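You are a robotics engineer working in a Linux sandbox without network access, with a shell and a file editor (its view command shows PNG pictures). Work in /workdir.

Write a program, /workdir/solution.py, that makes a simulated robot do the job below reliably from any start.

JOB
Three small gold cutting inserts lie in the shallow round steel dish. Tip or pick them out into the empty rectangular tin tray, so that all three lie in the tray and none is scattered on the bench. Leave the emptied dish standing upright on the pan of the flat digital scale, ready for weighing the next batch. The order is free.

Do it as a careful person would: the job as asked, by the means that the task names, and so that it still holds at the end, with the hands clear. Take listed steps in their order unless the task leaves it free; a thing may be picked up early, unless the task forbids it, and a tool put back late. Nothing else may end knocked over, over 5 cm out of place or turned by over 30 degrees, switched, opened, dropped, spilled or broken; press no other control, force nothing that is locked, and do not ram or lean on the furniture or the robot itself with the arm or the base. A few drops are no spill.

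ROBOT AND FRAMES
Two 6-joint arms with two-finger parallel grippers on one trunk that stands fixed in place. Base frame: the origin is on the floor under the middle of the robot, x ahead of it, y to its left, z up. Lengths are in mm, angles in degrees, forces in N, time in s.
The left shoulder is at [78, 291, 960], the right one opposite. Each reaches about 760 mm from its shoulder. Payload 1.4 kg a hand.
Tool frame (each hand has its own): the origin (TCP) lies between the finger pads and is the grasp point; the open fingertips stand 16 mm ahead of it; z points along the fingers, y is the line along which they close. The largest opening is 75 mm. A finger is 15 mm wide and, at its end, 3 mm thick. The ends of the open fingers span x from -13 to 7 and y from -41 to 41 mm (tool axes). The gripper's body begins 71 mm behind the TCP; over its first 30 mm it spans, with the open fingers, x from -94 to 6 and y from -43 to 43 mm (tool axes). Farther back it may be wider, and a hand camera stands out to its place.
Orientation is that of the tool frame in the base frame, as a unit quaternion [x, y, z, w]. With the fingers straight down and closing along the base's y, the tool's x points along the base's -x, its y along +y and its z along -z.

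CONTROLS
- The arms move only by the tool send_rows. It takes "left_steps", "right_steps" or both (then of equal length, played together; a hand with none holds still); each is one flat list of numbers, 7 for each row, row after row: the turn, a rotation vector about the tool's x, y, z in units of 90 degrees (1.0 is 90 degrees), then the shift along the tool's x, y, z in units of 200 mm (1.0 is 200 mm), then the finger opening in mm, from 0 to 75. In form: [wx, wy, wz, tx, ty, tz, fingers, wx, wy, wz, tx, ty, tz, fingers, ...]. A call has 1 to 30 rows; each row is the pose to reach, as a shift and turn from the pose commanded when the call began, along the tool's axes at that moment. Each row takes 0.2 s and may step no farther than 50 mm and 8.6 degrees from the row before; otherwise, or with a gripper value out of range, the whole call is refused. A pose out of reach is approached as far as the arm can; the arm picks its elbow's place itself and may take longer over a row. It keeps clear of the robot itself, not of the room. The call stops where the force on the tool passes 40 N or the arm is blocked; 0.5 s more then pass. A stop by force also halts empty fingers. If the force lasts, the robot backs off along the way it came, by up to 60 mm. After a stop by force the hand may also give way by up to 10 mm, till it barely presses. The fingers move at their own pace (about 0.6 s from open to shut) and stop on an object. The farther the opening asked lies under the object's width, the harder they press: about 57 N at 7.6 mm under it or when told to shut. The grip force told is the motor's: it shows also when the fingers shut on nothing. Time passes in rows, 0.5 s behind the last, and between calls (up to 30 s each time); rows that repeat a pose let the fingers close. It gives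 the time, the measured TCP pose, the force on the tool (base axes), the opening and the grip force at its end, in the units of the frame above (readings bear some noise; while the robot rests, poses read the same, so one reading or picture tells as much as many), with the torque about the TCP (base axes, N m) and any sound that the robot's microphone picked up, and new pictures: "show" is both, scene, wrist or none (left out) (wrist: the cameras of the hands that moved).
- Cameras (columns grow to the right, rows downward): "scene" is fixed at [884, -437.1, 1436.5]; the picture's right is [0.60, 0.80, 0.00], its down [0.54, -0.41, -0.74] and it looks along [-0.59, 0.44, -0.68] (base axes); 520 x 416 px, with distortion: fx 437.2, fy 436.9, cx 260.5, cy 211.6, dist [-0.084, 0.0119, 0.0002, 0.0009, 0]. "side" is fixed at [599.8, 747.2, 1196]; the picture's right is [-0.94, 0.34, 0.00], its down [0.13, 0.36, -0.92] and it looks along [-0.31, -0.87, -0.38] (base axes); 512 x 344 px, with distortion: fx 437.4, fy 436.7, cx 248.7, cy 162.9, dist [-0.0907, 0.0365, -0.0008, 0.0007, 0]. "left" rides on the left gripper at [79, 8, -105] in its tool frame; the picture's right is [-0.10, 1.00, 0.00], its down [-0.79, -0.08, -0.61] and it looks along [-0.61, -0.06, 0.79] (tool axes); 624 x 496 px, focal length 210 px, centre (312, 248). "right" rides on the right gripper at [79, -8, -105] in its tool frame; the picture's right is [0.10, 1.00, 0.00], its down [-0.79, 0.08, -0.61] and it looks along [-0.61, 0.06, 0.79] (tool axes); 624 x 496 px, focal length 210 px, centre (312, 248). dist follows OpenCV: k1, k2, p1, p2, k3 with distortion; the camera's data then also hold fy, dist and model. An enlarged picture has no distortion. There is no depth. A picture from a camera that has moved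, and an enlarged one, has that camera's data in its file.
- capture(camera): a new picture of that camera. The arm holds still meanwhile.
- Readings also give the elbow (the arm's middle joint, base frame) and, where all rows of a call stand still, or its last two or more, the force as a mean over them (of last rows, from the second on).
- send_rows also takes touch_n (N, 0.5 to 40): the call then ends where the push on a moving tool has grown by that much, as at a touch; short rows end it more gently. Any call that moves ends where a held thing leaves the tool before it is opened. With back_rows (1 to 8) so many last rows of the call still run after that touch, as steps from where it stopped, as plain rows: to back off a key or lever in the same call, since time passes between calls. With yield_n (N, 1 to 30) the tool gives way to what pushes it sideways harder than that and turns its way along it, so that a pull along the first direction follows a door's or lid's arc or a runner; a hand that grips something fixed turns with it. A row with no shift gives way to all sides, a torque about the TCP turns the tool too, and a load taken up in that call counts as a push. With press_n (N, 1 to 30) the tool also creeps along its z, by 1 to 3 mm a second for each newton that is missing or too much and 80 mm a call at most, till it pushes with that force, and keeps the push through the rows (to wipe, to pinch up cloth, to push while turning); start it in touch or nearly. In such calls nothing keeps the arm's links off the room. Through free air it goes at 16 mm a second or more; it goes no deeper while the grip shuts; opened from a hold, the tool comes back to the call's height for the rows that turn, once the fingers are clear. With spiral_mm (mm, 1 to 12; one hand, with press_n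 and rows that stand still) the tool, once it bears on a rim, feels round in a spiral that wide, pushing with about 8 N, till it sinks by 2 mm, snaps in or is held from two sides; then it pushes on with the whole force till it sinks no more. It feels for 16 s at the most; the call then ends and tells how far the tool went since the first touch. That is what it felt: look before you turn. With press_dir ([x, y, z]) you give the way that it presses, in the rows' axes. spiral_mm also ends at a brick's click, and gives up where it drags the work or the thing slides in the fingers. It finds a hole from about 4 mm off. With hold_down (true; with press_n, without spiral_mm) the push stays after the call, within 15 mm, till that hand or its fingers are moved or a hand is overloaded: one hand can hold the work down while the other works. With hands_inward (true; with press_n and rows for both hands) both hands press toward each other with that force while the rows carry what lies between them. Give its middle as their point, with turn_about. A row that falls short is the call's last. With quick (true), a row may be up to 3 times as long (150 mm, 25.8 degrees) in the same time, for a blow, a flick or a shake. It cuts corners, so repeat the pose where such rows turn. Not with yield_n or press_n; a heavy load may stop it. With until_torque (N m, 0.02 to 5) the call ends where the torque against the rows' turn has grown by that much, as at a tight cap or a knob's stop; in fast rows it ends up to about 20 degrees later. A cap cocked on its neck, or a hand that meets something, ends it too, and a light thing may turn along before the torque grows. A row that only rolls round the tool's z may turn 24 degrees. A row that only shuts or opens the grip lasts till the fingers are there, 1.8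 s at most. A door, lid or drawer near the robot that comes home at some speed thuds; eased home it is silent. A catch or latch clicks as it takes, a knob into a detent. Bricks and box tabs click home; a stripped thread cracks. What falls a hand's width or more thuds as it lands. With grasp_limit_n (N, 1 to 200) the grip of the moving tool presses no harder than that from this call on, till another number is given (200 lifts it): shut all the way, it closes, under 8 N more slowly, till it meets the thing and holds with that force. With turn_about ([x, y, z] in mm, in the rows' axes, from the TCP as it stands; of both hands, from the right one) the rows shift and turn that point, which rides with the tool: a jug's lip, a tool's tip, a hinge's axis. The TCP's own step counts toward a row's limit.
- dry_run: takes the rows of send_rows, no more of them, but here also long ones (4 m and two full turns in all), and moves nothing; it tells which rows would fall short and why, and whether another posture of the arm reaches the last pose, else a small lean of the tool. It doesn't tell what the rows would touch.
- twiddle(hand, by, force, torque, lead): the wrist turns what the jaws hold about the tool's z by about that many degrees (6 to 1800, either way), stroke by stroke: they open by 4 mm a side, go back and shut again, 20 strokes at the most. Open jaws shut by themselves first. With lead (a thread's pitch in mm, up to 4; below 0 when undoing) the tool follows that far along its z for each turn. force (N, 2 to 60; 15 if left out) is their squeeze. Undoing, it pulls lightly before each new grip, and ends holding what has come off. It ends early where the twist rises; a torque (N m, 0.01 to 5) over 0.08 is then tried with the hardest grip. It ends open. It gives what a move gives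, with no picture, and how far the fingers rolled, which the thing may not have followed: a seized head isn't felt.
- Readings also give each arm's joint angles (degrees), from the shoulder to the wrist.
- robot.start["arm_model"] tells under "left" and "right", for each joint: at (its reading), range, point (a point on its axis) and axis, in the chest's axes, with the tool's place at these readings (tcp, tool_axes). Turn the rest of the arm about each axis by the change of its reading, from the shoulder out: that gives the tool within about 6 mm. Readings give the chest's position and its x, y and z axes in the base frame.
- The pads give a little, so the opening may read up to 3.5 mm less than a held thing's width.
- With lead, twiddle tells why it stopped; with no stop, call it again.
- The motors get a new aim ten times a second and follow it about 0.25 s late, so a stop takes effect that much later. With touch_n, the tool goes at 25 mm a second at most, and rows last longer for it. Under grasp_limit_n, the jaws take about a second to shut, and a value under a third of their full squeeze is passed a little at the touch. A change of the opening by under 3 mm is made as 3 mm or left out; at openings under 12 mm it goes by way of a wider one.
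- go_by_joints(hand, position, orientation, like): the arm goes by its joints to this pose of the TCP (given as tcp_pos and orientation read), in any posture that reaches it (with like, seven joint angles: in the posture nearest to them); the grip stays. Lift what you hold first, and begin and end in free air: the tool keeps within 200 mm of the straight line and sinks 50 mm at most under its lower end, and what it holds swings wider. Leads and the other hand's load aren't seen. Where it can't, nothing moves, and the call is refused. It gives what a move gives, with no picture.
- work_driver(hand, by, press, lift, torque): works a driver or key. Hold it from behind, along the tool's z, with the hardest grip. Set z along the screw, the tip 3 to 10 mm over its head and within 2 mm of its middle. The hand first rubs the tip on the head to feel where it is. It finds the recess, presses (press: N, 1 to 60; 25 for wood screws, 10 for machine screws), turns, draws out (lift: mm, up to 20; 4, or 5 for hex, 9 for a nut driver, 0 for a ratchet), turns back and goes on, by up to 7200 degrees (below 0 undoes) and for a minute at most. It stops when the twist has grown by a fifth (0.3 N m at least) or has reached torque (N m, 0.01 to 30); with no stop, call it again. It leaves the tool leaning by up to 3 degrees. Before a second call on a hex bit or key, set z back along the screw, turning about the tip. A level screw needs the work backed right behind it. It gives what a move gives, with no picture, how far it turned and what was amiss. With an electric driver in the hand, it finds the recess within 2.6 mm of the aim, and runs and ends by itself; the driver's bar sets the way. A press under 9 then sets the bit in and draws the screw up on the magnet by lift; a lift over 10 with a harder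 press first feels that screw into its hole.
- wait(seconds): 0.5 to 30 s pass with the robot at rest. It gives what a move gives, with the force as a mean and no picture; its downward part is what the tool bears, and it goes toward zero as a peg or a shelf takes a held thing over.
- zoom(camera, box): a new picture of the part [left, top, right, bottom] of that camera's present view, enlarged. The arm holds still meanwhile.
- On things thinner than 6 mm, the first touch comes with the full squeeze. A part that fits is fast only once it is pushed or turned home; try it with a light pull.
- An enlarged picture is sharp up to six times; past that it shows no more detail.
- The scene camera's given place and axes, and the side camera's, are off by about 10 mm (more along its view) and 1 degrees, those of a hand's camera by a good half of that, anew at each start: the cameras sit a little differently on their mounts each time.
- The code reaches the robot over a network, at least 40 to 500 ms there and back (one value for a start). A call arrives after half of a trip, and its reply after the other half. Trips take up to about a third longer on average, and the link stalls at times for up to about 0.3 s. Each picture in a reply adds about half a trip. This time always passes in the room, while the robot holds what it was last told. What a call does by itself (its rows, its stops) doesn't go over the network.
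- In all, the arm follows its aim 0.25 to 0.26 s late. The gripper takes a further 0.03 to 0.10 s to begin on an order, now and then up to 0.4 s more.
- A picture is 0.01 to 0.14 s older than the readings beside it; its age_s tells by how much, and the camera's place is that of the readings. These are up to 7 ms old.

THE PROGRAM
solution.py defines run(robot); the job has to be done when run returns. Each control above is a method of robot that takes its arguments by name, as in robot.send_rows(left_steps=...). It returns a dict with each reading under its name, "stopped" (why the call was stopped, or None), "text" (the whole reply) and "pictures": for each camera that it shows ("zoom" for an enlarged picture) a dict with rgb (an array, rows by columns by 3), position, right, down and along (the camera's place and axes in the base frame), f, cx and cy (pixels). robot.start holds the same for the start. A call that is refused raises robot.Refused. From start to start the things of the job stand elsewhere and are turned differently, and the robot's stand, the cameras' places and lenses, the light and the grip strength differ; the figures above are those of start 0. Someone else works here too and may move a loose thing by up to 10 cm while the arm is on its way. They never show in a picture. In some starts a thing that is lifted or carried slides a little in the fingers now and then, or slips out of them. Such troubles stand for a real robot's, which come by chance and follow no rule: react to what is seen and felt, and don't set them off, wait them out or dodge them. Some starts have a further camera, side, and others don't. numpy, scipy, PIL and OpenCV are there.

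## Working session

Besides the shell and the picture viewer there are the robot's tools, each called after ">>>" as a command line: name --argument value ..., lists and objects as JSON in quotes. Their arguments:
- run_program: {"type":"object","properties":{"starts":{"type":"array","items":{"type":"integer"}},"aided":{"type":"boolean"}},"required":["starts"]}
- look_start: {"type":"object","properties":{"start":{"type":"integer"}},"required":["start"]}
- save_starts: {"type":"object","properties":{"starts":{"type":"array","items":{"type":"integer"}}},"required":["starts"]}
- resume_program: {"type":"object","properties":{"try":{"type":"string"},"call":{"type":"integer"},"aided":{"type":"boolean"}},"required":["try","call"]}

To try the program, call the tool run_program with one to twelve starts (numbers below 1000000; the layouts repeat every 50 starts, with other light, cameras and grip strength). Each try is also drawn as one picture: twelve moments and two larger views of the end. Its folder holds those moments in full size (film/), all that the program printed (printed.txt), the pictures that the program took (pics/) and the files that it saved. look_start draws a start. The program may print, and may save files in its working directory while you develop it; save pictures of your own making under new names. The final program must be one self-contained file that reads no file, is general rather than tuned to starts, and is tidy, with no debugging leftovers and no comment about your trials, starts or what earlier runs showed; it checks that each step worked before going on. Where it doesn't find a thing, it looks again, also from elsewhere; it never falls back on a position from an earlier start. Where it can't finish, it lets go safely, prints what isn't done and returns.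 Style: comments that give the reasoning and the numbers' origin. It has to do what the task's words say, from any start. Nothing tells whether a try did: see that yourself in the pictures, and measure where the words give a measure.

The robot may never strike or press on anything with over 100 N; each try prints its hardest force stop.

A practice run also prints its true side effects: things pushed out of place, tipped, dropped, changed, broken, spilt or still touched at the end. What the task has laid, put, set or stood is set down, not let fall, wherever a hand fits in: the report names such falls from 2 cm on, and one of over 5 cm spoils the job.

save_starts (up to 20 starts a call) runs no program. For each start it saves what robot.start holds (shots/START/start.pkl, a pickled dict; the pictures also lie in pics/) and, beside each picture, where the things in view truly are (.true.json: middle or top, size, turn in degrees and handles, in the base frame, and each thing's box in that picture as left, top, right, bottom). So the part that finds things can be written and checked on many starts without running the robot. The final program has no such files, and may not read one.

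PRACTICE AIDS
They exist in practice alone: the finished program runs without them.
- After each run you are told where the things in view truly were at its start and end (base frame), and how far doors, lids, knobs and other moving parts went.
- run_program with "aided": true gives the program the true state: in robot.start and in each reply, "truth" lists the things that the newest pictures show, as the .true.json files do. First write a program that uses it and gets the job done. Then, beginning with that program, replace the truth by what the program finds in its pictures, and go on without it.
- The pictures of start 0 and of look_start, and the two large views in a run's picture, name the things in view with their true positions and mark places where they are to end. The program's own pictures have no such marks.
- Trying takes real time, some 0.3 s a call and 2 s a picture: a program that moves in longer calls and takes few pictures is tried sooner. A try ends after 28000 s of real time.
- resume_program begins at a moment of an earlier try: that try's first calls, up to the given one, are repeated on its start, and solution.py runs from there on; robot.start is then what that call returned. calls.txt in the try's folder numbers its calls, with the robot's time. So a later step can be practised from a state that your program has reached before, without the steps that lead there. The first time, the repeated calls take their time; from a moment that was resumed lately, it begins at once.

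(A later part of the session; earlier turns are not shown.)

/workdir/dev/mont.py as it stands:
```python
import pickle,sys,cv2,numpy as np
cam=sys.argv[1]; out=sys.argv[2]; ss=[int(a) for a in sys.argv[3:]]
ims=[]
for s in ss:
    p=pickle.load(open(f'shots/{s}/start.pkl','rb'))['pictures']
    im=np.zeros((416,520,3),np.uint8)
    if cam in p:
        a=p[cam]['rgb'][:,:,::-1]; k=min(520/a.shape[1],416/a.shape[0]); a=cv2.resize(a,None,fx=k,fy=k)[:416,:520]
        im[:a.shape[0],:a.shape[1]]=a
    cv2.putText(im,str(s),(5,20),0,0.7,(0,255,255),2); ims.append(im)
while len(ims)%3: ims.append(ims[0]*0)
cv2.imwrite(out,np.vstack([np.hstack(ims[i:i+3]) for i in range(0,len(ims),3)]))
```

View /workdir/view/m1.png

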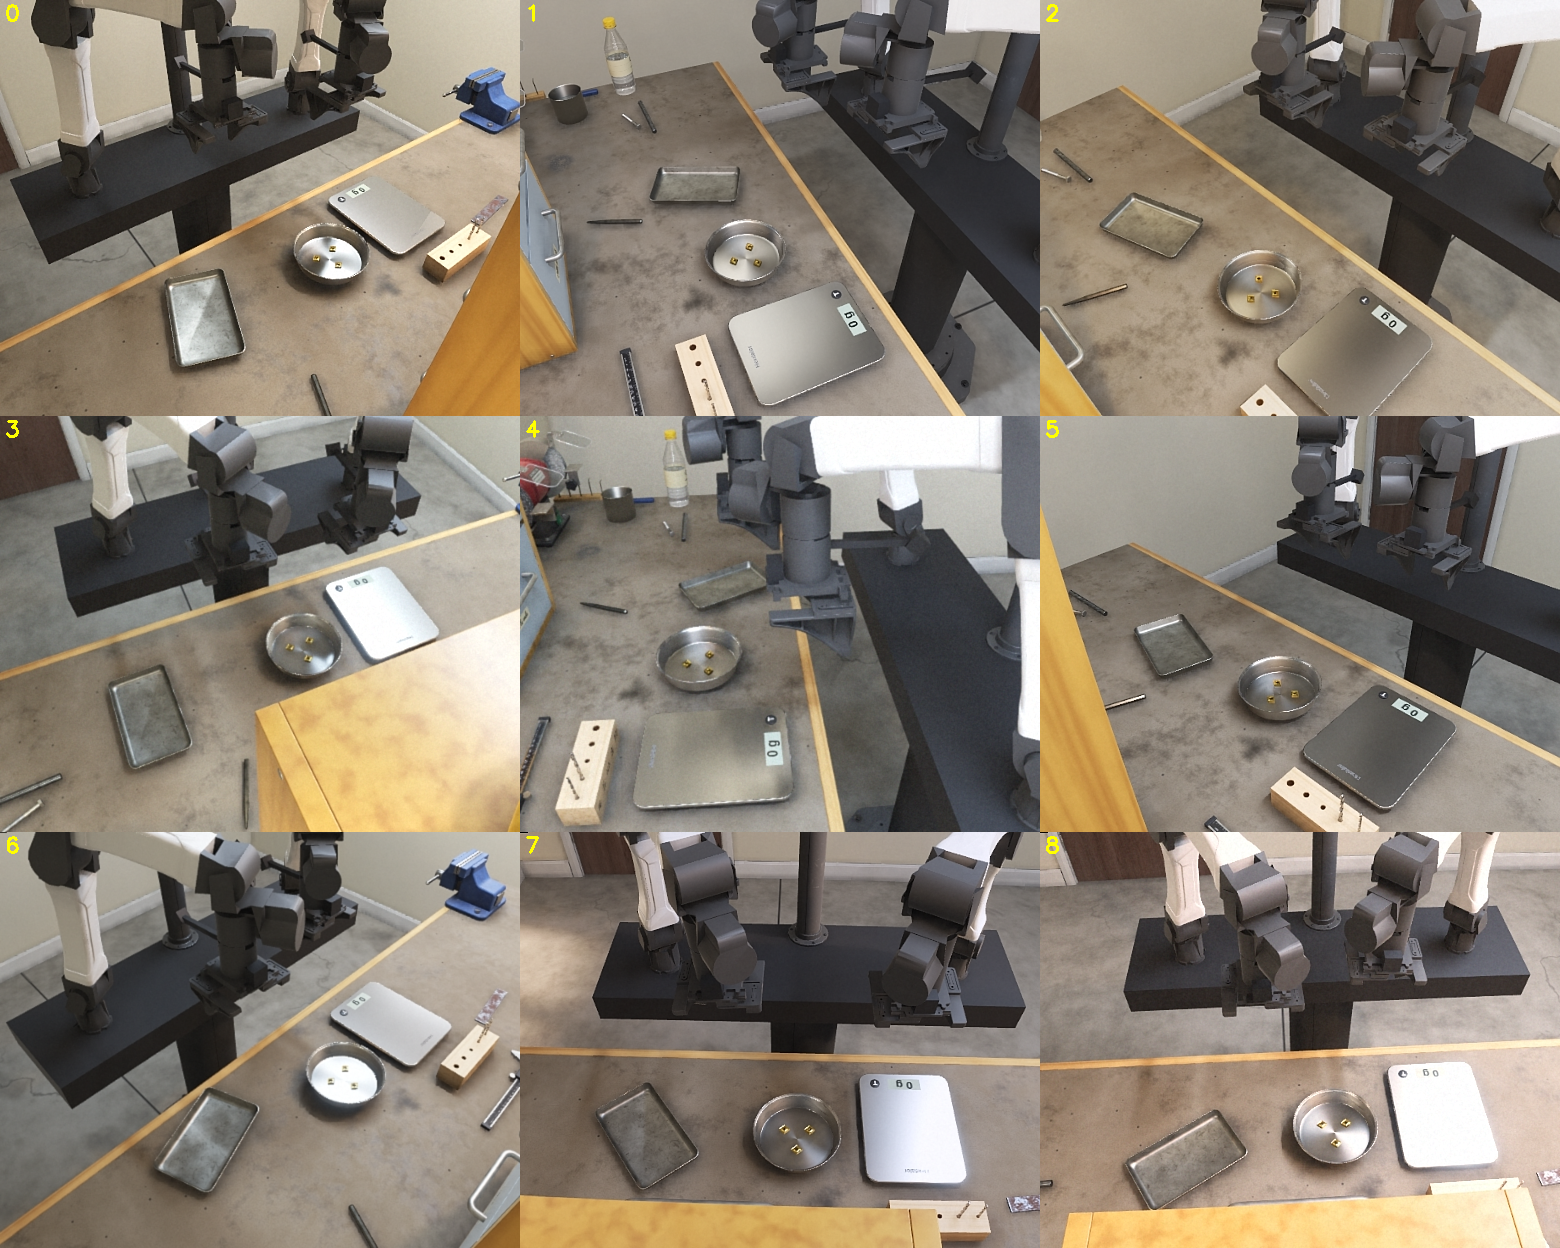

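View /workdir/view/m2.png

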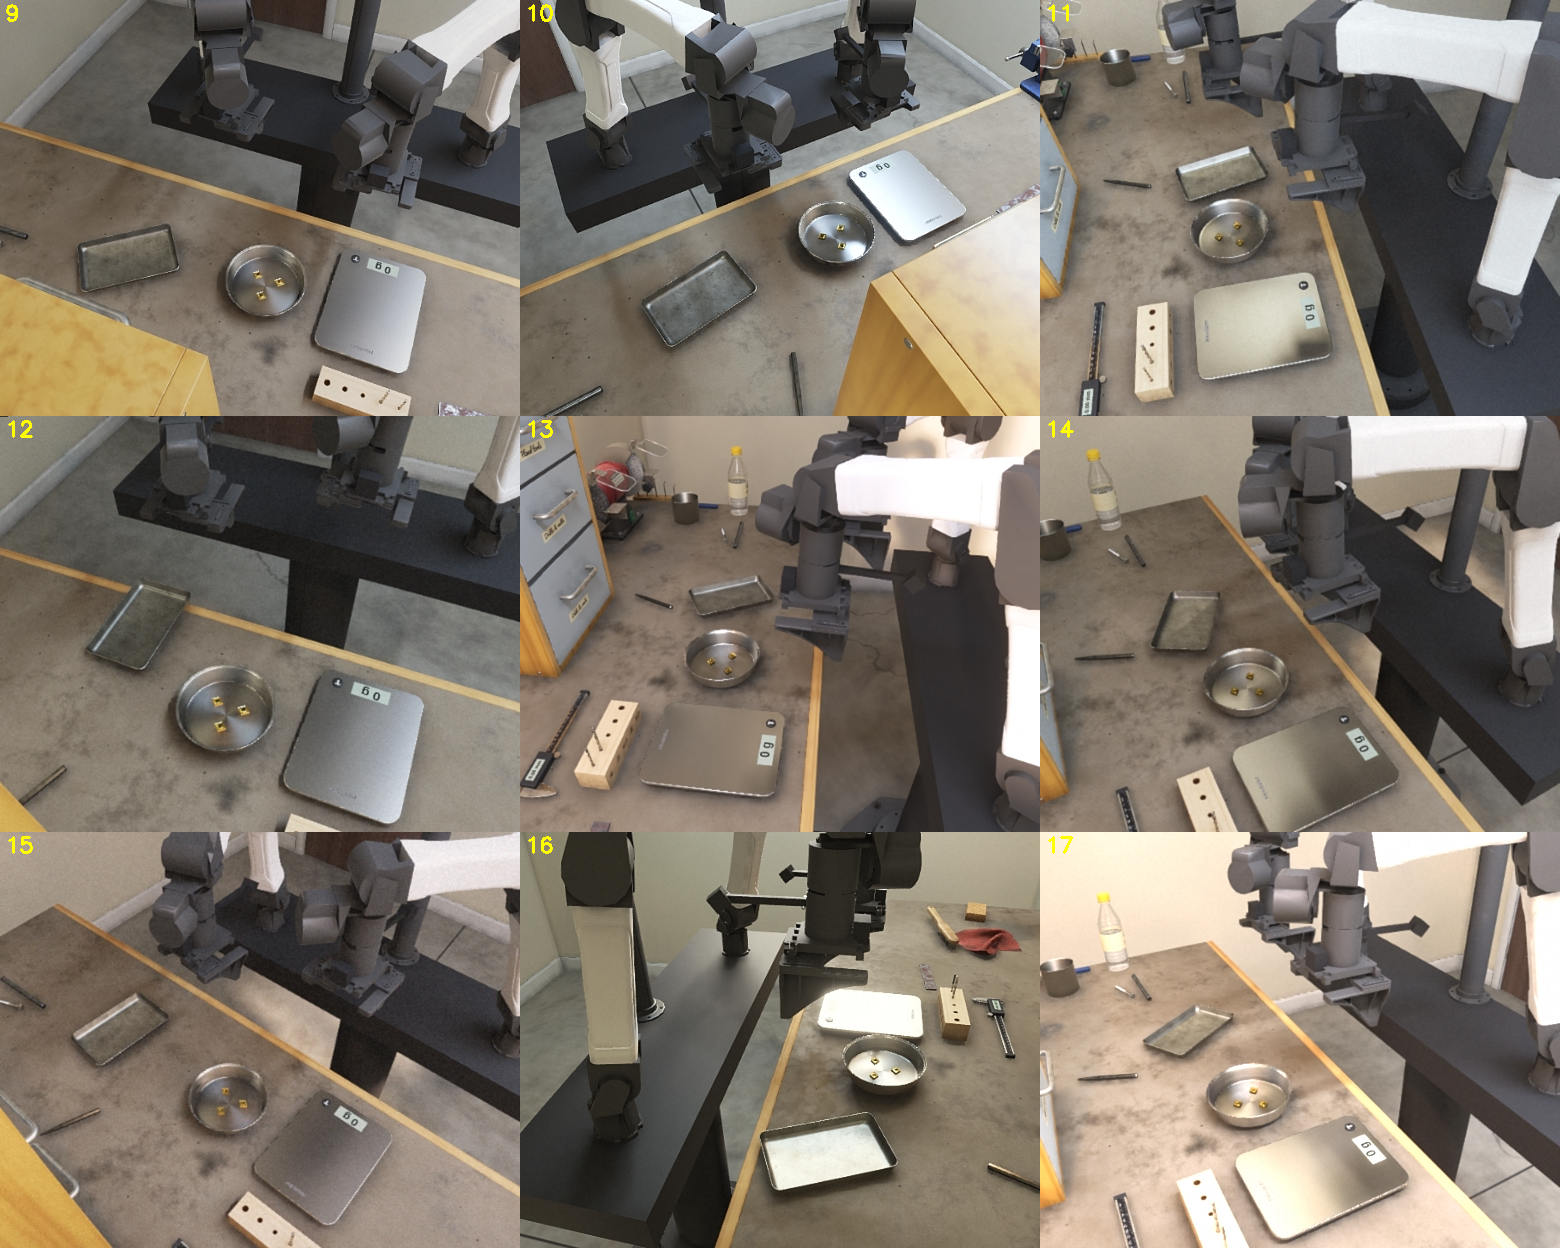

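>>> save_starts --starts '[20,21,22,23,24,25,26,27,28,29,30,31,32,33,34,35,36,37,38,39]'

```text
shots/20: start.pkl, pics/000_scene.true.json, pics/000_right.true.json, pics/000_left.true.json, pics/000_side.true.json
shots/21: start.pkl, pics/000_scene.true.json, pics/000_right.true.json, pics/000_left.true.json, pics/000_side.true.json
shots/22: start.pkl, pics/000_scene.true.json, pics/000_right.true.json, pics/000_left.true.json, pics/000_side.true.json
shots/23: start.pkl, pics/000_scene.true.json, pics/000_right.true.json, pics/000_left.true.json, pics/000_side.true.json
shots/24: start.pkl, pics/000_scene.true.json, pics/000_right.true.json, pics/000_left.true.json, pics/000_side.true.json
shots/25: start.pkl, pics/000_scene.true.json, pics/000_right.true.json, pics/000_left.true.json, pics/000_side.true.json
shots/26: start.pkl, pics/000_scene.true.json, pics/000_right.true.json, pics/000_left.true.json, pics/000_side.true.json
shots/27: start.pkl, pics/000_scene.true.json, pics/000_right.true.json, pics/000_left.true.json, pics/000_side.true.json
shots/28: start.pkl, pics/000_scene.true.json, pics/000_right.true.json, pics/000_left.true.json, pics/000_side.true.json
shots/29: start.pkl, pics/000_scene.true.json, pics/000_right.true.json, pics/000_left.true.json, pics/000_side.true.json
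shots/30: start.pkl, pics/000_scene.true.json, pics/000_right.true.json, pics/000_left.true.json, pics/000_side.true.json
shots/31: start.pkl, pics/000_scene.true.json, pics/000_right.true.json, pics/000_left.true.json, pics/000_side.true.json
shots/32: start.pkl, pics/000_scene.true.json, pics/000_right.true.json, pics/000_left.true.json, pics/000_side.true.json
shots/33: start.pkl, pics/000_scene.true.json, pics/000_right.true.json, pics/000_left.true.json, pics/000_side.true.json
shots/34: start.pkl, pics/000_scene.true.json, pics/000_right.true.json, pics/000_left.true.json, pics/000_side.true.json
shots/35: start.pkl, pics/000_scene.true.json, pics/000_right.true.json, pics/000_left.true.json, pics/000_side.true.json
shots/36: start.pkl, pics/000_scene.true.json, pics/000_right.true.json, pics/000_left.true.json, pics/000_side.true.json
shots/37: start.pkl, pics/000_scene.true.json, pics/000_right.true.json, pics/000_left.true.json, pics/000_side.true.json
shots/38: start.pkl, pics/000_scene.true.json, pics/000_right.true.json, pics/000_left.true.json, pics/000_side.true.json
shots/39: start.pkl, pics/000_scene.true.json, pics/000_right.true.json, pics/000_left.true.json, pics/000_side.true.json
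```

```bash
cd /workdir; cat > dev/truth.py <<'E'
import json,glob,pickle,os
def load(s):
    T={}
    for f in glob.glob(f'/workdir/shots/{s}/pics/*.true.json'):
        for t in json.load(open(f))['things']:
            T[(t['name'],tuple(t.get('centre',t.get('top'))))]=t
    st=pickle.load(open(f'/workdir/shots/{s}/start.pkl','rb'))
    return st,list(T.values())
def get(T,name,key='centre'):
    return [t for t in T if t['name']==name and key in t]
E
python3 - <<'E'
import sys; sys.path.insert(0,'dev')
from truth import *
import numpy as np
names={}
for s in range(40):
    st,T=load(s)
    d=get(T,'steel parts dish')[0]; tr=get(T,'tin tray')[0]; sc=get(T,'parts scale')[0]
    for t in T: names.setdefault(t['name'],set()).add(tuple(t.get('size',[])))
    print(s,d['centre'],d['yaw'],'scale',np.subtract(sc['centre'],d['centre']),sc['yaw'],'tray',tr['centre'],tr['yaw'],'side' in st['pictures'],st['pictures']['scene']['rgb'].shape,st['pictures']['scene']['f'],st['pictures']['right']['rgb'].shape,st['pictures']['right']['f'],st['pictures']['left']['f'])
for n in names: print(n,names[n])
E
python3 dev/mont.py right view/m3.png 1 2 3 4 5 6 7 8 16
```

```text
0 [480.0, 30.0, 801.0] -90.0 scale [-30. 200. -12.] -90.0 tray [444.0, -243.0, 789.0] 159.0 True (416, 520, 3) 437.2 (496, 624, 3) 210.3 210.3
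1 [530.0, 30.0, 801.0] -90.0 scale [-30. 200. -12.] -90.0 tray [559.0, -216.0, 789.0] 156.0 True (416, 520, 3) 477.9 (496, 624, 3) 210.3 210.3
2 [530.0, -20.0, 801.0] -90.0 scale [-30. 200. -12.] -90.0 tray [578.0, -301.0, 789.0] -70.0 True (416, 520, 3) 495.0 (496, 624, 3) 210.3 210.3
3 [430.0, -20.0, 801.0] -90.0 scale [-30. 200. -12.] -90.0 tray [446.0, -345.0, 789.0] -179.0 True (416, 520, 3) 457.4 (496, 624, 3) 210.3 210.3
4 [480.0, -70.0, 801.0] -90.0 scale [-30. 200. -12.] -90.0 tray [436.0, -333.0, 789.0] -152.0 True (416, 520, 3) 490.0 (496, 624, 3) 210.3 210.3
5 [530.0, -70.0, 801.0] -90.0 scale [-30. 200. -12.] -90.0 tray [570.0, -345.0, 789.0] -107.0 True (416, 520, 3) 476.9 (496, 624, 3) 210.3 210.3
6 [480.0, -20.0, 801.0] -90.0 scale [-30. 200. -12.] -90.0 tray [389.0, -287.0, 789.0] 109.0 True (416, 520, 3) 459.5 (496, 624, 3) 210.3 210.3
7 [430.0, -20.0, 801.0] -90.0 scale [-30. 200. -12.] -90.0 tray [429.0, -286.0, 789.0] -142.0 True (416, 520, 3) 515.8 (496, 624, 3) 210.3 210.3
8 [480.0, -20.0, 801.0] -90.0 scale [-30. 200. -12.] -90.0 tray [517.0, -284.0, 789.0] -58.0 True (416, 520, 3) 515.8 (496, 624, 3) 210.3 210.3
9 [480.0, -20.0, 801.0] -90.0 scale [-30. 200. -12.] -90.0 tray [519.0, -295.0, 789.0] -53.0 True (416, 520, 3) 491.9 (496, 624, 3) 210.3 210.3
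10 [430.0, 30.0, 801.0] -90.0 scale [-30. 200. -12.] -90.0 tray [421.0, -260.0, 789.0] -80.0 True (416, 520, 3) 454.6 (496, 624, 3) 210.3 210.3
11 [430.0, -20.0, 801.0] -90.0 scale [-30. 200. -12.] -90.0 tray [434.0, -208.0, 789.0] 13.0 True (416, 520, 3) 460.1 (496, 624, 3) 210.3 210.3
12 [530.0, -20.0, 801.0] -90.0 scale [-30. 200. -12.] -90.0 tray [412.0, -236.0, 789.0] 0.0 True (416, 520, 3) 515.8 (496, 624, 3) 210.3 210.3
13 [530.0, -20.0, 801.0] -90.0 scale [-30. 200. -12.] -90.0 tray [561.0, -264.0, 789.0] -151.0 True (416, 520, 3) 451.8 (496, 624, 3) 210.3 210.3
14 [430.0, 30.0, 801.0] -90.0 scale [-30. 200. -12.] -90.0 tray [467.0, -207.0, 789.0] -119.0 True (416, 520, 3) 496.5 (496, 624, 3) 210.3 210.3
15 [480.0, -70.0, 801.0] -90.0 scale [-30. 200. -12.] -90.0 tray [484.0, -377.0, 789.0] -5.0 True (416, 520, 3) 479.5 (496, 624, 3) 210.3 210.3
16 [430.0, -20.0, 801.0] -90.0 scale [-30. 200. -12.] -90.0 tray [352.0, -228.0, 789.0] -155.0 True (416, 520, 3) 458.2 (496, 624, 3) 210.3 210.3
17 [480.0, 30.0, 801.0] -90.0 scale [-30. 200. -12.] -90.0 tray [504.0, -266.0, 789.0] 34.0 True (416, 520, 3) 493.9 (496, 624, 3) 210.3 210.3
18 [430.0, -70.0, 801.0] -90.0 scale [-30. 200. -12.] -90.0 tray [422.0, -297.0, 789.0] 9.0 True (416, 520, 3) 511.3 (496, 624, 3) 210.3 210.3
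19 [530.0, -70.0, 801.0] -90.0 scale [-30. 200. -12.] -90.0 tray [418.0, -270.0, 789.0] 54.0 True (416, 520, 3) 489.0 (496, 624, 3) 210.3 210.3
20 [530.0, -70.0, 801.0] -90.0 scale [-30. 200. -12.] -90.0 tray [555.0, -278.0, 789.0] -146.0 True (416, 520, 3) 495.6 (496, 624, 3) 210.3 210.3
21 [530.0, 30.0, 801.0] -90.0 scale [-30. 200. -12.] -90.0 tray [543.0, -241.0, 789.0] 94.0 True (416, 520, 3) 515.8 (496, 624, 3) 210.3 210.3
22 [430.0, -70.0, 801.0] -90.0 scale [-30. 200. -12.] -90.0 tray [374.0, -273.0, 789.0] 168.0 True (416, 520, 3) 459.2 (496, 624, 3) 210.3 210.3
23 [530.0, -70.0, 801.0] -90.0 scale [-30. 200. -12.] -90.0 tray [554.0, -277.0, 789.0] -90.0 True (416, 520, 3) 502.3 (496, 624, 3) 210.3 210.3
24 [480.0, -20.0, 801.0] -90.0 scale [-30. 200. -12.] -90.0 tray [500.0, -231.0, 789.0] 76.0 True (416, 520, 3) 430.8 (496, 624, 3) 210.3 210.3
25 [480.0, 30.0, 801.0] -90.0 scale [-30. 200. -12.] -90.0 tray [459.0, -256.0, 789.0] 61.0 True (416, 520, 3) 480.7 (496, 624, 3) 210.3 210.3
26 [480.0, -70.0, 801.0] -90.0 scale [-30. 200. -12.] -90.0 tray [416.0, -340.0, 789.0] 70.0 True (416, 520, 3) 464.7 (496, 624, 3) 210.3 210.3
27 [480.0, -20.0, 801.0] -90.0 scale [-30. 200. -12.] -90.0 tray [451.0, -176.0, 789.0] -180.0 True (416, 520, 3) 515.8 (496, 624, 3) 210.3 210.3
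28 [430.0, -20.0, 801.0] -90.0 scale [-30. 200. -12.] -90.0 tray [404.0, -319.0, 789.0] -83.0 True (416, 520, 3) 516.5 (496, 624, 3) 210.3 210.3
29 [480.0, -20.0, 801.0] -90.0 scale [-30. 200. -12.] -90.0 tray [487.0, -284.0, 789.0] -110.0 True (416, 520, 3) 515.8 (496, 624, 3) 210.3 210.3
30 [430.0, 30.0, 801.0] -90.0 scale [-30. 200. -12.] -90.0 tray [432.0, -199.0, 789.0] 57.0 True (416, 520, 3) 515.8 (496, 624, 3) 210.3 210.3
31 [480.0, 30.0, 801.0] -90.0 scale [-30. 200. -12.] -90.0 tray [539.0, -183.0, 789.0] -75.0 True (416, 520, 3) 493.5 (496, 624, 3) 210.3 210.3
32 [480.0, -70.0, 801.0] -90.0 scale [-30. 200. -12.] -90.0 tray [543.0, -365.0, 789.0] -105.0 True (416, 520, 3) 489.8 (496, 624, 3) 210.3 210.3
33 [430.0, -70.0, 801.0] -90.0 scale [-30. 200. -12.] -90.0 tray [462.0, -307.0, 789.0] 158.0 True (416, 520, 3) 494.5 (496, 624, 3) 210.3 210.3
34 [480.0, -20.0, 801.0] -90.0 scale [-30. 200. -12.] -90.0 tray [535.0, -305.0, 789.0] -100.0 True (416, 520, 3) 427.0 (496, 624, 3) 210.3 210.3
35 [430.0, -20.0, 801.0] -90.0 scale [-30. 200. -12.] -90.0 tray [433.0, -204.0, 789.0] -2.0 True (416, 520, 3) 486.4 (496, 624, 3) 210.3 210.3
36 [430.0, -70.0, 801.0] -90.0 scale [-30. 200. -12.] -90.0 tray [382.0, -339.0, 789.0] 5.0 True (416, 520, 3) 515.8 (496, 624, 3) 210.3 210.3
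37 [480.0, 30.0, 801.0] -90.0 scale [-30. 200. -12.] -90.0 tray [567.0, -240.0, 789.0] 92.0 True (416, 520, 3) 438.4 (496, 624, 3) 210.3 210.3
38 [430.0, -70.0, 801.0] -90.0 scale [-30. 200. -12.] -90.0 tray [455.0, -375.0, 789.0] -81.0 True (416, 520, 3) 471.3 (496, 624, 3) 210.3 210.3
39 [480.0, -20.0, 801.0] -90.0 scale [-30. 200. -12.] -90.0 tray [453.0, -229.0, 789.0] 55.0 True (416, 520, 3) 441.8 (496, 624, 3) 210.3 210.3
carbide turning insert {(19.0, 16.0, 5.0)}
tin tray {(190.0, 115.0, 18.0), (170.0, 96.0)}
steel parts dish {(150.0, 146.0, 42.0)}
parts scale pan {(146.0, 140.0)}
parts scale tare button {()}
parts scale {(170.0, 220.0, 18.0)}
5 mm twist drill bit {(86.0, 5.0, 5.0)}
drill stand {(150.0, 50.0, 40.0)}
4 mm twist drill bit {(75.0, 4.0, 4.0)}
centre punch {(120.0, 10.0, 10.0)}
flat steel bar {(140.0, 25.0, 4.0)}
digital caliper {(230.0, 77.0, 8.0)}
caliper slider {()}
middle right bench drawer {()}
```

View /workdir/view/m3.png

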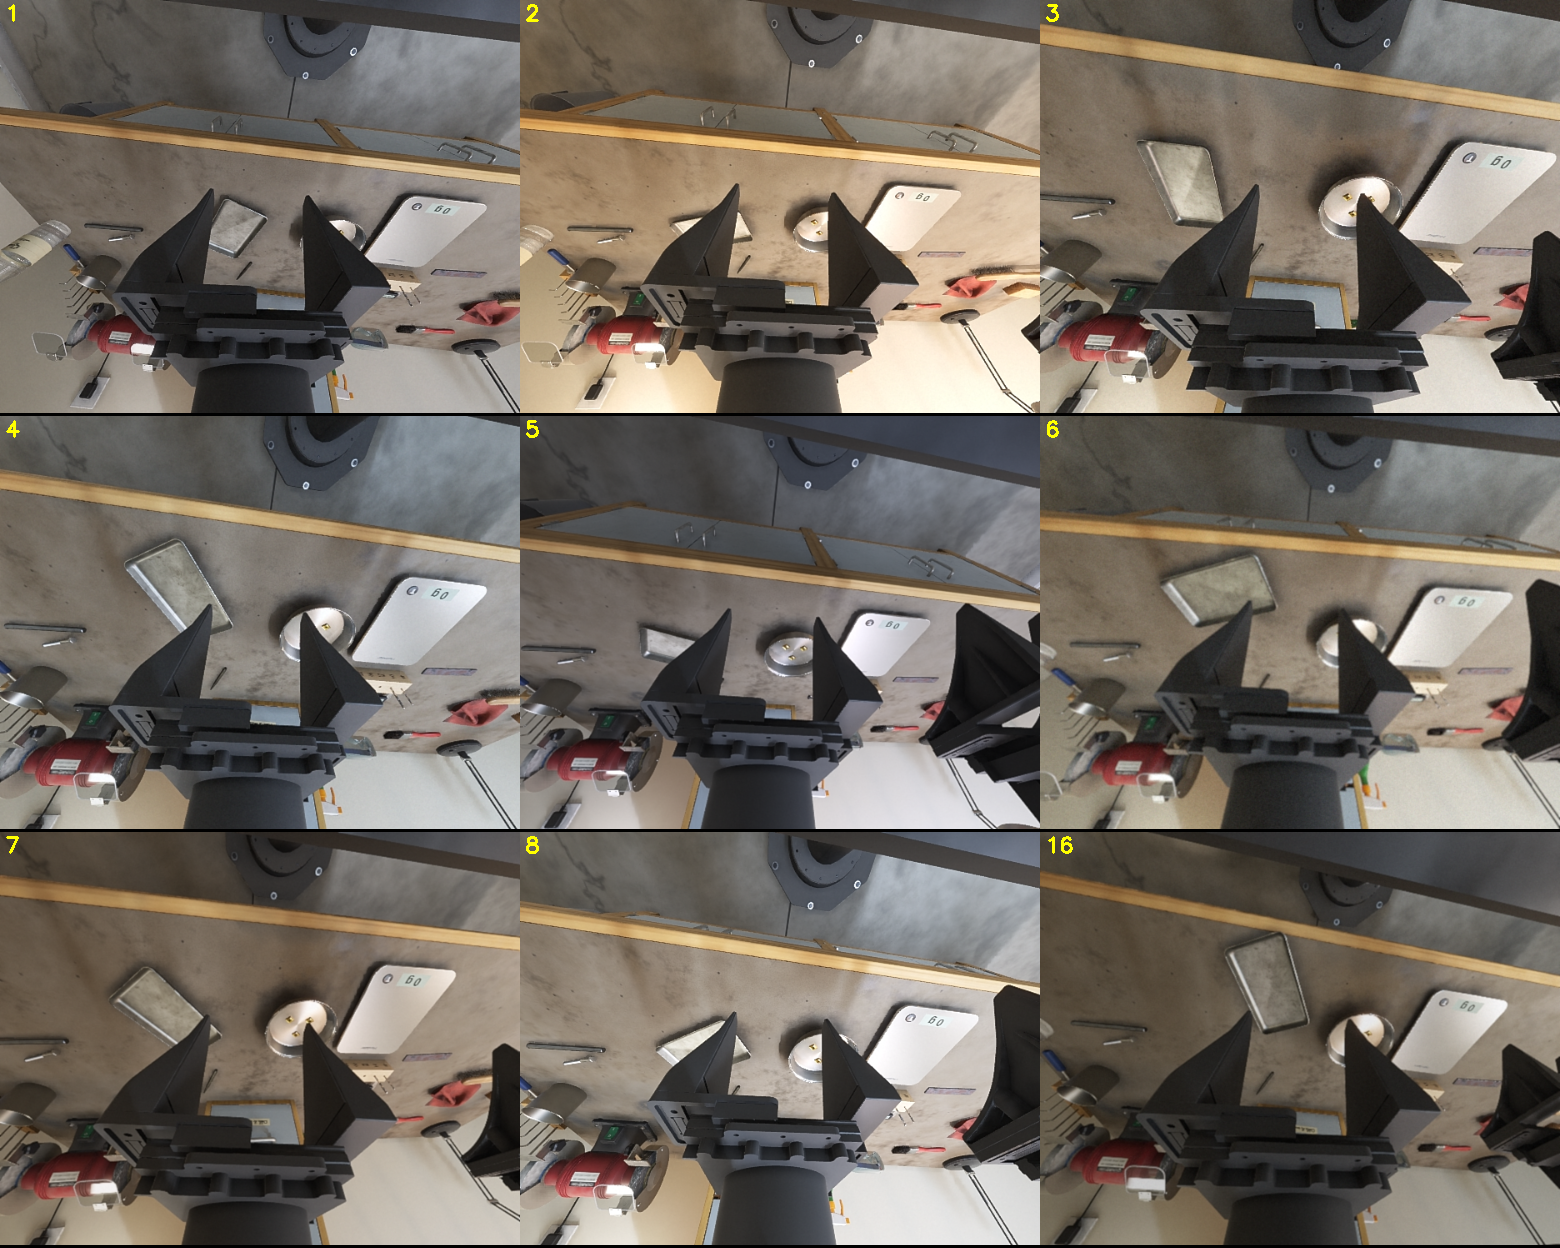

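```bash
cd /workdir; python3 - <<'E'
import sys; sys.path.insert(0,'dev')
from truth import *
import numpy as np
from scipy.spatial.transform import Rotation as Ro
np.set_printoptions(precision=2,suppress=True,linewidth=200)
for s in range(0,14):
    st,T=load(s)
    o=[]
    for h in ('right','left'):
        R=Ro.from_quat(st[h+'_orientation']).as_matrix(); p=np.array(st[h+'_tcp_pos']); c=st['pictures'][h]
        o+= [R.T@(c['position']-p),R.T@c['along']]
    print(s,*o)
E
cat > solution.py <<'E'
import numpy as np, pickle
from scipy.spatial.transform import Rotation as Ro
np.set_printoptions(precision=1,suppress=True,linewidth=200)
LOG=[]
def down(yaw=0):
    return Ro.from_euler('z',yaw,degrees=True).as_matrix()@np.diag([-1.,1,-1])
class Arm:
    def __init__(s,robot,h):
        s.r=robot;s.h=h;s.take(robot.start);s.cp=s.p.copy();s.cR=s.R.copy();s.w=75
    def take(s,o):
        s.o=o;s.p=np.array(o[s.h+'_tcp_pos']);s.R=Ro.from_quat(o[s.h+'_orientation']).as_matrix();s.F=np.array(o[s.h+'_contact_force'])
    def go(s,p,R=None,w=None,step=25,hold=0,tag='',**kw):
        R=s.cR if R is None else R; w=s.w if w is None else w
        d=s.cR.T@(np.array(p)-s.cp); rv=Ro.from_matrix(s.cR.T@R).as_rotvec(degrees=True)
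        n=int(max(1,np.ceil(np.linalg.norm(d)/step),np.ceil(np.linalg.norm(rv)/6)))
        rows=[]
        for i in list(range(1,n+1))+[n]*hold: rows+=list(rv*i/n/90)+list(d*i/n/200)+[w]
        o=s.r.send_rows(**{s.h+'_steps':[float(x) for x in rows]},**kw)
        s.cp=np.array(p,float);s.cR=R;s.w=w;s.take(o)
        print(tag,'t',o['t'],'cmd',s.cp,'err',s.p-s.cp,'rot',Ro.from_matrix(s.R@s.cR.T).as_rotvec(degrees=True),'F',s.F,'w',o[s.h+'_width'],o[s.h+'_grasp_force'],o['stopped'])
        LOG.append((tag,s.cp,s.cR,o))
        return o
def run(robot):
    T=robot.start['truth']
    d=[t for t in T if t['name']=='steel parts dish'][0]['centre']
    a=Arm(robot,'right')
    x,y=d[:2]
    o=a.go([x,y-50,980],down(),show='wrist',tag='hi')
    print(o['text'])
    a.go([x+60,y,930],down(),show='wrist',tag='h930')
    a.go([x,y,880],down(),w=30,show='wrist',tag='h880')
    o=robot.zoom(camera='right',box=[182,100,442,340]); LOG.append(('z',None,None,o)); print(o['text'])
    a.go([x,y,850],down(),w=0,show='wrist',tag='h850',hold=3)
    o=robot.zoom(camera='right',box=[252,170,372,290]); LOG.append(('z',None,None,o))
    a.go([x,y,850],down(),w=30,tag='open',hold=3)
    for i in range(1,7): a.go([x+2*i,y,850],tag='x+')
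    for i in range(5,-3,-1): a.go([x+2*i,y,850],tag='x-')
    for i in range(1,7): a.go([x,y+2*i,850],tag='y+')
    for i in range(5,-3,-1): a.go([x,y+2*i,850],tag='y-')
    a.go([x,y,850],w=0,hold=2)
    for z in range(846,795,-3): a.go([x,y,z],tag='z-')
    o=robot.capture(camera='right'); LOG.append(('c',None,None,o))
    for z in range(798,830,4): a.go([x,y,z],tag='z+')
    a.go([x,y,900])
    pickle.dump(LOG,open('log.pkl','wb'))
E
```

```text
0 [  79.51   -8.07 -104.19] [-0.61  0.06  0.79] [  80.31    7.15 -106.  ] [-0.61 -0.06  0.79]
1 [  79.47   -7.94 -104.5 ] [-0.61  0.06  0.79] [  80.2     7.1  -106.09] [-0.61 -0.06  0.79]
2 [  79.01   -7.47 -104.49] [-0.61  0.06  0.79] [  78.25    7.51 -105.83] [-0.61 -0.06  0.79]
3 [  79.11   -8.21 -104.43] [-0.61  0.06  0.79] [  78.3     6.98 -105.54] [-0.61 -0.06  0.79]
4 [  79.     -8.58 -104.05] [-0.61  0.06  0.79] [  78.61    6.37 -105.89] [-0.61 -0.06  0.79]
5 [  79.24   -8.26 -104.39] [-0.61  0.06  0.79] [  79.19    6.79 -105.86] [-0.61 -0.06  0.79]
6 [  78.93   -8.22 -104.19] [-0.61  0.06  0.79] [  78.21    7.13 -105.97] [-0.61 -0.06  0.79]
7 [  79.28   -8.07 -104.39] [-0.61  0.06  0.79] [  77.88    7.38 -105.87] [-0.61 -0.06  0.79]
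8 [  79.02   -7.41 -104.36] [-0.61  0.06  0.79] [  78.45    8.68 -105.56] [-0.61 -0.06  0.79]
9 [  78.94   -7.35 -104.11] [-0.61  0.06  0.79] [  79.05    8.64 -106.12] [-0.61 -0.06  0.79]
10 [  79.12   -7.97 -104.5 ] [-0.61  0.06  0.79] [  78.39    7.2  -105.96] [-0.61 -0.06  0.79]
11 [  79.39   -8.16 -104.83] [-0.61  0.06  0.79] [  79.89    7.17 -105.68] [-0.61 -0.06  0.79]
12 [  79.68   -8.22 -104.37] [-0.61  0.06  0.79] [  79.83    6.65 -105.87] [-0.61 -0.06  0.79]
13 [  79.11   -7.51 -104.57] [-0.61  0.06  0.79] [  79.39    8.84 -105.55] [-0.61 -0.06  0.79]
```

>>> run_program --starts '[0]' --aided true

```text
start 0: the program ran to its end; ended at 50 s after 63 calls; force stops 0; side effects: none; picture: runs/003_start0/film.png
truly, at the start (base frame, mm): carbide turning insert middle [465.0, 52.0, 796.0], turned -90.0 degrees; tin tray top [444.0, -243.0, 783.0], turned 159.0 degrees; carbide turning insert middle [465.0, 8.0, 796.0], turned -90.0 degrees; carbide turning insert middle [504.0, 30.0, 796.0], turned -90.0 degrees; steel parts dish middle [480.0, 30.0, 801.0], turned -90.0 degrees; parts scale pan top [468.0, 230.0, 798.0], turned -90.0 degrees; parts scale tare button middle [364.0, 175.0, 799.0], slid to -0.0 (shut 0.0, open 2.0); parts scale middle [450.0, 230.0, 789.0], turned -90.0 degrees; tin tray middle [444.0, -243.0, 789.0], turned 159.0 degrees; 5 mm twist drill bit middle [625.0, 280.0, 833.0], turned -145.0 degrees; drill stand middle [625.0, 250.0, 800.0], turned -90.0 degrees; 4 mm twist drill bit middle [625.0, 310.0, 827.0], turned 90.0 degrees
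truly, at the end (base frame, mm): carbide turning insert middle [465.0, 52.0, 796.0], turned -90.0 degrees; tin tray top [444.0, -243.0, 783.0], turned 159.0 degrees; carbide turning insert middle [465.0, 8.0, 796.0], turned -90.0 degrees; carbide turning insert middle [504.0, 30.0, 796.0], turned -90.0 degrees; steel parts dish middle [480.0, 30.0, 801.0], turned -90.0 degrees; parts scale pan top [468.0, 230.0, 798.0], turned -90.0 degrees; parts scale tare button middle [364.0, 175.0, 799.0], slid to -0.0 (shut 0.0, open 2.0); parts scale middle [450.0, 230.0, 789.0], turned -90.0 degrees; tin tray middle [444.0, -243.0, 789.0], turned 159.0 degrees; 5 mm twist drill bit middle [625.0, 280.0, 833.0], turned -145.0 degrees; drill stand middle [625.0, 250.0, 800.0], turned -90.0 degrees; 4 mm twist drill bit middle [625.0, 310.0, 827.0], turned 90.0 degrees; centre punch middle [700.0, -181.0, 785.0], turned -22.0 degrees
truly, parts that move: parts scale tare button slides from 0 (shut) to 2 (open) mm: -0 at the start, -0 to -0 on the way, -0 at the end
1.6] w 0.0 44.0 None
z- t 33.2 cmd [480.  30. 834.] err [-161.   -71.4   46.9] rot [ 1.1 -0.9  0. ] F [ 0.2 -0.4  1.2] w 0.0 43.6 None
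z- t 34.0 cmd [480.  30. 831.] err [-160.8  -71.6   46.5] rot [ 1.  -0.8  0. ] F [-1.2 -1.6  1.3] w 0.0 43.9 None
z- t 34.8 cmd [480.  30. 828.] err [-161.   -71.4   46.1] rot [ 1.  -0.9  0. ] F [1.2 0.6 1. ] w 0.0 43.5 None
z- t 35.5 cmd [480.  30. 825.] err [-160.7  -71.7   46.2] rot [ 1.  -0.8 -0.1] F [4.3 2.6 1.8] w 0.0 43.9 None
z- t 36.3 cmd [480.  30. 822.] err [-161.   -71.2   46.8] rot [ 1.1 -0.9  0. ] F [-0.2  0.1  1.4] w 0.0 44.0 None
z- t 37.0 cmd [480.  30. 819.] err [-161.   -71.1   46.4] rot [ 1.1 -0.9  0. ] F [-0.6 -0.1  2.7] w 0.0 43.9 None
z- t 37.8 cmd [480.  30. 816.] err [-161.4  -70.6   46.4] rot [ 1.  -0.8  0.1] F [2.6 1.8 1.1] w 0.0 43.6 None
z- t 38.5 cmd [480.  30. 813.] err [-160.6  -70.9   46.2] rot [ 1.  -0.8  0. ] F [-2.  -2.5  1.9] w 0.0 44.1 None
z- t 39.3 cmd [480.  30. 810.] err [-160.6  -71.    46.2] rot [ 1.1 -0.9  0. ] F [ 0.5 -0.3  1.5] w 0.0 43.5 None
z- t 40.0 cmd [480.  30. 807.] err [-160.4  -71.2   46.5] rot [ 1.1 -0.9  0. ] F [0.8 0.9 1.2] w 0.0 43.3 None
z- t 40.8 cmd [480.  30. 804.] err [-160.   -70.4   46. ] rot [ 1.  -0.8  0. ] F [-0.7 -0.1  1.2] w 0.0 43.8 None
z- t 41.5 cmd [480.  30. 801.] err [-159.6  -70.1   46.8] rot [ 1.1 -0.9  0. ] F [-0.4 -0.7  2.5] w 0.0 44.1 None
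z- t 42.3 cmd [480.  30. 798.] err [-160.6  -70.9   46.6] rot [ 1.  -0.8  0. ] F [-0.3  0.9  2. ] w 0.0 44.3 None
z+ t 43.1 cmd [480.  30. 798.] err [-160.6  -70.9   46.6] rot [ 1.  -0.8  0. ] F [-0.3  0.4  1. ] w 0.0 44.0 None
z+ t 43.9 cmd [480.  30. 802.] err [-161.7  -71.3   43. ] rot [ 0.9 -0.7  0. ] F [-0.9 -0.7 -0.6] w 0.0 44.2 None
z+ t 44.6 cmd [480.  30. 806.] err [-163.4  -73.1   39.5] rot [ 0.5 -0.2  0. ] F [-1.  -1.4 -1.8] w 0.0 43.4 None
z+ t 45.4 cmd [480.  30. 810.] err [-163.2  -73.2   37.8] rot [ 0.3 -0.1  0. ] F [-1.6 -0.6 -1.5] w 0.0 43.7 None
z+ t 46.1 cmd [480.  30. 814.] err [-164.1  -73.4   35.8] rot [0.1 0.2 0. ] F [-0.8 -1.  -2.1] w 0.0 44.0 None
z+ t 46.9 cmd [480.  30. 818.] err [-164.2  -74.4   35.1] rot [0.  0.3 0. ] F [ 0.4 -0.9 -2.1] w 0.0 43.7 None
z+ t 47.6 cmd [480.  30. 822.] err [-164.5  -74.3   34.7] rot [0.  0.3 0. ] F [-0.4 -1.1 -2.3] w 0.0 43.9 None
z+ t 48.4 cmd [480.  30. 826.] err [-163.7  -73.6   35.5] rot [0.1 0.2 0. ] F [ 1.9  1.2 -1.2] w 0.0 43.8 None
 t 49.5 cmd [480.  30. 900.] err [-163.3  -74.    35.1] rot [0.1 0.3 0.1] F [-1.5 -2.  -2.8] w 0.0 43.9 None
```

```bash
cd /workdir; ls runs/003_start0 runs/003_start0/pics; head -c 6000 runs/003_start0/printed.txt; head -5 runs/003_start0/calls.txt
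```

```text
runs/003_start0:
calls.txt
film
film.png
log.pkl
pics
printed.txt
solution.py

runs/003_start0/pics:
000_left.json
000_left.png
000_right.json
000_right.png
000_scene.json
000_scene.png
000_side.json
000_side.png
001_right.json
001_right.png
002_right.json
002_right.png
003_right.json
003_right.png
004_zoom.json
004_zoom.png
005_right.json
005_right.png
007_zoom.json
007_zoom.png
061_right.json
061_right.png
hi t 1.6 cmd [480. -20. 980.] err [-126.1  -41.3   13.3] rot [ 0.7 -0.5 -0.1] F [-4.1 -1.7 -2.9] w 75.0 0.0 None
t: 1.6
left_tcp_pos: [288.1, 167.8, 1001.3]
left_orientation: [-0.001, 1.0, -0.004, -0.001]
left_contact_force: [-0.6, 0.2, -0.5]
left_ft_torque: [0.0, 0.0, -0.01]
left_width: 75.0
left_grasp_force: 0.0
left_joint angles: [25.6, 6.6, 0.0, 92.7, 80.5, 89.5, 25.7]
left_elbow: [105.9, 278.0, 1221.9]
right_tcp_pos: [353.9, -61.3, 993.3]
right_orientation: [0.001, 1.0, 0.006, 0.004]
right_contact_force: [-4.1, -1.7, -2.9]
right_ft_torque: [-0.02, 0.0, -0.02]
right_width: 75.0
right_grasp_force: 0.0
right_joint angles: [35.1, 33.0, 0.0, 58.7, 87.5, 89.7, 35.2]
right_elbow: [193.9, -206.1, 1180.9]
right hand out of reach, approached as far as the arm can: row 5 (row 5: joint 4 at its end (1 is at the shoulder); short by 13.0 mm and 0.0 degrees)
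right joints allow a turn about the tool's z of: [80.0, -10.0]
chest position: [0.1, -0.0, 959.9]
chest axes: [[1.0, 0.0, 0.0], [0.0, 1.0, 0.0], [0.0, 0.0, 1.0]]
h930 t 2.6 cmd [540.  30. 930.] err [-164.5  -75.    44.2] rot [ 0.7 -0.3 -0.1] F [-8.9 -6.5 -4. ] w 75.0 0.1 None
h880 t 4.0 cmd [480.  30. 880.] err [-161.5  -73.1   38.5] rot [0.2 0.2 0. ] F [7.1 4.6 0.9] w 29.7 0.1 None
2.07 times; it has an f, cx and cy of its own
h850 t 5.6 cmd [480.  30. 850.] err [-161.5  -72.2   45.4] rot [ 1.1 -0.9  0. ] F [-1.  -0.8  1.4] w 0.0 44.3 None
open t 7.3 cmd [480.  30. 850.] err [-161.5  -72.1   45.4] rot [ 1.1 -0.9  0. ] F [ 0.8 -0.5  1.4] w 30.0 0.0 None
x+ t 8.0 cmd [482.  30. 850.] err [-163.   -72.7   44.4] rot [ 1.1 -0.7 -0.1] F [-2.5 -1.1 -0.5] w 30.0 0.1 None
x+ t 8.8 cmd [484.  30. 850.] err [-164.1  -73.    43. ] rot [ 0.9 -0.6 -0.1] F [-5.8 -3.5 -0.1] w 30.0 0.1 None
x+ t 9.6 cmd [486.  30. 850.] err [-164.2  -72.1   43.3] rot [ 1.  -0.7  0. ] F [-5.8 -4.3 -1.9] w 30.0 0.0 None
x+ t 10.3 cmd [488.  30. 850.] err [-164.3  -71.5   43.2] rot [ 1.1 -0.8  0. ] F [-4.7 -1.7 -1.8] w 30.0 0.1 None
x+ t 11.1 cmd [490.  30. 850.] err [-164.3  -71.6   43.1] rot [ 1.  -0.7  0. ] F [-4.9 -2.9 -0.2] w 30.0 0.1 None
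x+ t 11.8 cmd [492.  30. 850.] err [-164.4  -71.6   43.1] rot [ 1.  -0.7  0. ] F [-5.5 -4.8 -0.5] w 30.0 0.1 None
x- t 12.5 cmd [490.  30. 850.] err [-162.3  -71.7   43.3] rot [ 1.  -0.7  0. ] F [-0.8 -0.2 -0.8] w 30.0 0.0 None
x- t 13.3 cmd [488.  30. 850.] err [-160.9  -71.3   43.3] rot [ 1.  -0.7  0.1] F [1.4 1.  0.7] w 30.0 0.1 None
x- t 14.1 cmd [486.  30. 850.] err [-161.2  -72.6   41.5] rot [ 0.8 -0.3  0.2] F [3.  1.9 0.6] w 30.0 0.1 None
x- t 14.8 cmd [484.  30. 850.] err [-161.   -73.3   40.2] rot [ 0.5 -0.1  0.1] F [4.4 3.4 1.1] w 30.0 0.2 None
x- t 15.6 cmd [482.  30. 850.] err [-161.3  -74.3   38.4] rot [0.3 0.2 0.1] F [ 4.9  3.4 -0.1] w 30.0 0.1 None
x- t 16.3 cmd [480.  30. 850.] err [-161.6  -74.    38.1] rot [0.3 0.1 0.1] F [4.6 2.1 0.4] w 30.0 0.1 None
x- t 17.1 cmd [478.  30. 850.] err [-161.5  -74.    37.7] rot [0.5 0.1 0.1] F [4.5 2.8 1.2] w 30.0 0.2 None
x- t 17.8 cmd [476.  30. 850.] err [-161.9  -73.3   38.2] rot [0.5 0.  0.1] F [ 5.2  4.6 -0.5] w 30.0 0.1 None
y+ t 18.6 cmd [480.  32. 850.] err [-164.7  -75.    39.1] rot [ 0.5 -0.1  0. ] F [-1.3 -2.8 -0.8] w 30.0 0.0 None
y+ t 19.3 cmd [480.  34. 850.] err [-162.2  -74.3   41.9] rot [ 0.9 -0.5  0.1] F [-2.4 -3.4 -1.2] w 30.0 0.1 None
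y+ t 20.1 cmd [480.  36. 850.] err [-161.6  -74.    43.5] rot [ 1.1 -0.8  0. ] F [-3.3 -4.3 -0.8] w 30.0 0.0 None
y+ t 20.8 cmd [480.  38. 850.] err [-161.5  -74.    42.8] rot [ 1.1 -0.8  0. ] F [-4.5 -4.6 -0.7] w 30.0 0.1 None
y+ t 21.6 cmd [480.  40. 850.] err [-161.4  -73.9   43.6] rot [ 1.1 -0.8  0. ] F [-3.  -3.4 -1.1] w 30.0 0.1 None
y+ t 22.3 cmd [480.  42. 850.] err [-162.1  -73.9   43. ] rot [ 1.1 -0.7  0.1] F [-3.1 -3.1 -2. ] w 30.0 0.1 None
y- t 23.1 cmd [480.  40. 850.] err [-161.9  -72.    43. ] rot [ 1.1 -0.8  0. ] F [-2.2 -2.   0.3] w 30.0 0.0 None
y- t 23.8 cmd [480.  38. 850.] err [-161.7  -70.8   42.9] rot [ 1.1 -0.7 -0.1] F [0.8 1.2 1.2] w 30.0 0.1 None
y- t 24.6 cmd [480.  36. 850.] err [-161.7  -70.6   42.2] rot [ 0.9 -0.6 -0.1] F [3.4 3.9 0.8] w 30.0 0.0 None
y- t 25.3 cmd [480.  34. 850.] err [-163.   -70.1   40.9] rot [ 0.7 -0.3  0. ] F [2.7 3.2 0.1] w 30.0 0.1 None
y- t 26.1 cmd [480.  32. 850.] err [-163.1  -71.    38.9] rot [0.5 0.  0. ] F [2.7 4.3 0.8] w 30.0 0.1 None
y- t 26.8 cmd [480.  30. 850.] err [-163.5  -71.2   38.2] rot [0.3 0.1 0. ] F [4.7 4.6 1.1] w 30.0 0.1 None
y- t 27.6 cmd [480.  28. 850.] err [-163.3  -70.9   37.9] rot [0.3 0.1 0. ] F [ 2.4  4.7 -0.1] w 30.0 0.0 None
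y- t 28.4 cmd [480.  26. 850.] err [-163.8  -71.1   38.6] rot [0.3 0.  0. ] F [3.3 3.  0. ] w 30.0 0.1 None
 t 29.5 cmd [480.  30. 850.] err [-164.3  -74.3   38.7] rot [ 0.3 -0.1  0.1] F [-1.1 -1.1 -0.8] w 0.0 43.9 None
z- t 30.3 cmd [480.  30. 846.] err [-163.2  -73.1   42.1] rot [ 0.6 -0.3  0. ] F [ 0.  -1.2  0.7] w 0.0 43.6 None
z- t 31.0 cmd [480.  30. 843.] err [-161.6  -72.5   44.8] rot [ 0.9 -0.5  0. ] F [-3.8 -2.3  1.2] w 0.0 43.5 None
z- t 31.8 cmd [480.  30. 840.] err [-160.7  -71.    46.7] rot [ 1.1 -0.9  0. ] F [0.1 0.7 1.4] w 0.0 43.7 None
z- t 32.5 cmd [480.  30. 837.] err [-160.7  -70.9   46.7] rot [ 1.1 -0.9  0. ] F [0.7 0.1 1.6] w 0.0 44.0 None
z- t 33.2 cmd [480.  30. 834.] err [-161.   -71.4   46.9] rot [ 1.1 -0.9  0. ] F [ 0.2 -0.4  1.2] w 0.0 43.6 None
z- t 34.0 cmd [480.  30. 831.] err [-160.8  -71.6   46.5] rot [ 1.  -0.8  0. ] F [-1.2 -1.6  1.3] w 0.0 43.9 None
z- t 34.8 cmd [480.  30. 828.] err [-161.   -71.4   46.1] rot [ 1.  -0.9  0. ] F [1.2 0.6 1. ] w 0.0 43.5 None
z- t 35.5 cmd [480.  30. 825.] err [-160.7  -71.7   46.2] rot [ 1.  -0.8 -0.1] F [4.3 2.6 1.8] w 0.0 43.9 None
z- t 36.3 cmd [480.  30. 822.] err [-161.   -71.2   46.8] rot [ 1.1 -0.9  0. ] F [-0.2  0.1  1.4] w 0.0 44.0 None
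z- t 37.0 cmd [480.  30. 819.] err [-161.   -71.1   46.4] rot [ 1.1 -0.9  0. ] F [-0.6 -0.1  2.7] w 0.0 43.9 None
z- t 37.8 cmd [480.  30. 816.] err [-161.4  -70.6   46.4] rot [ 1.  -0.8  0.1] F [2.6 1.8 1.1] w 0.0 43.61 1.6 s send_rows
2 2.6 s send_rows
3 4.0 s send_rows
4 4.0 s zoom
5 5.6 s send_rows
```

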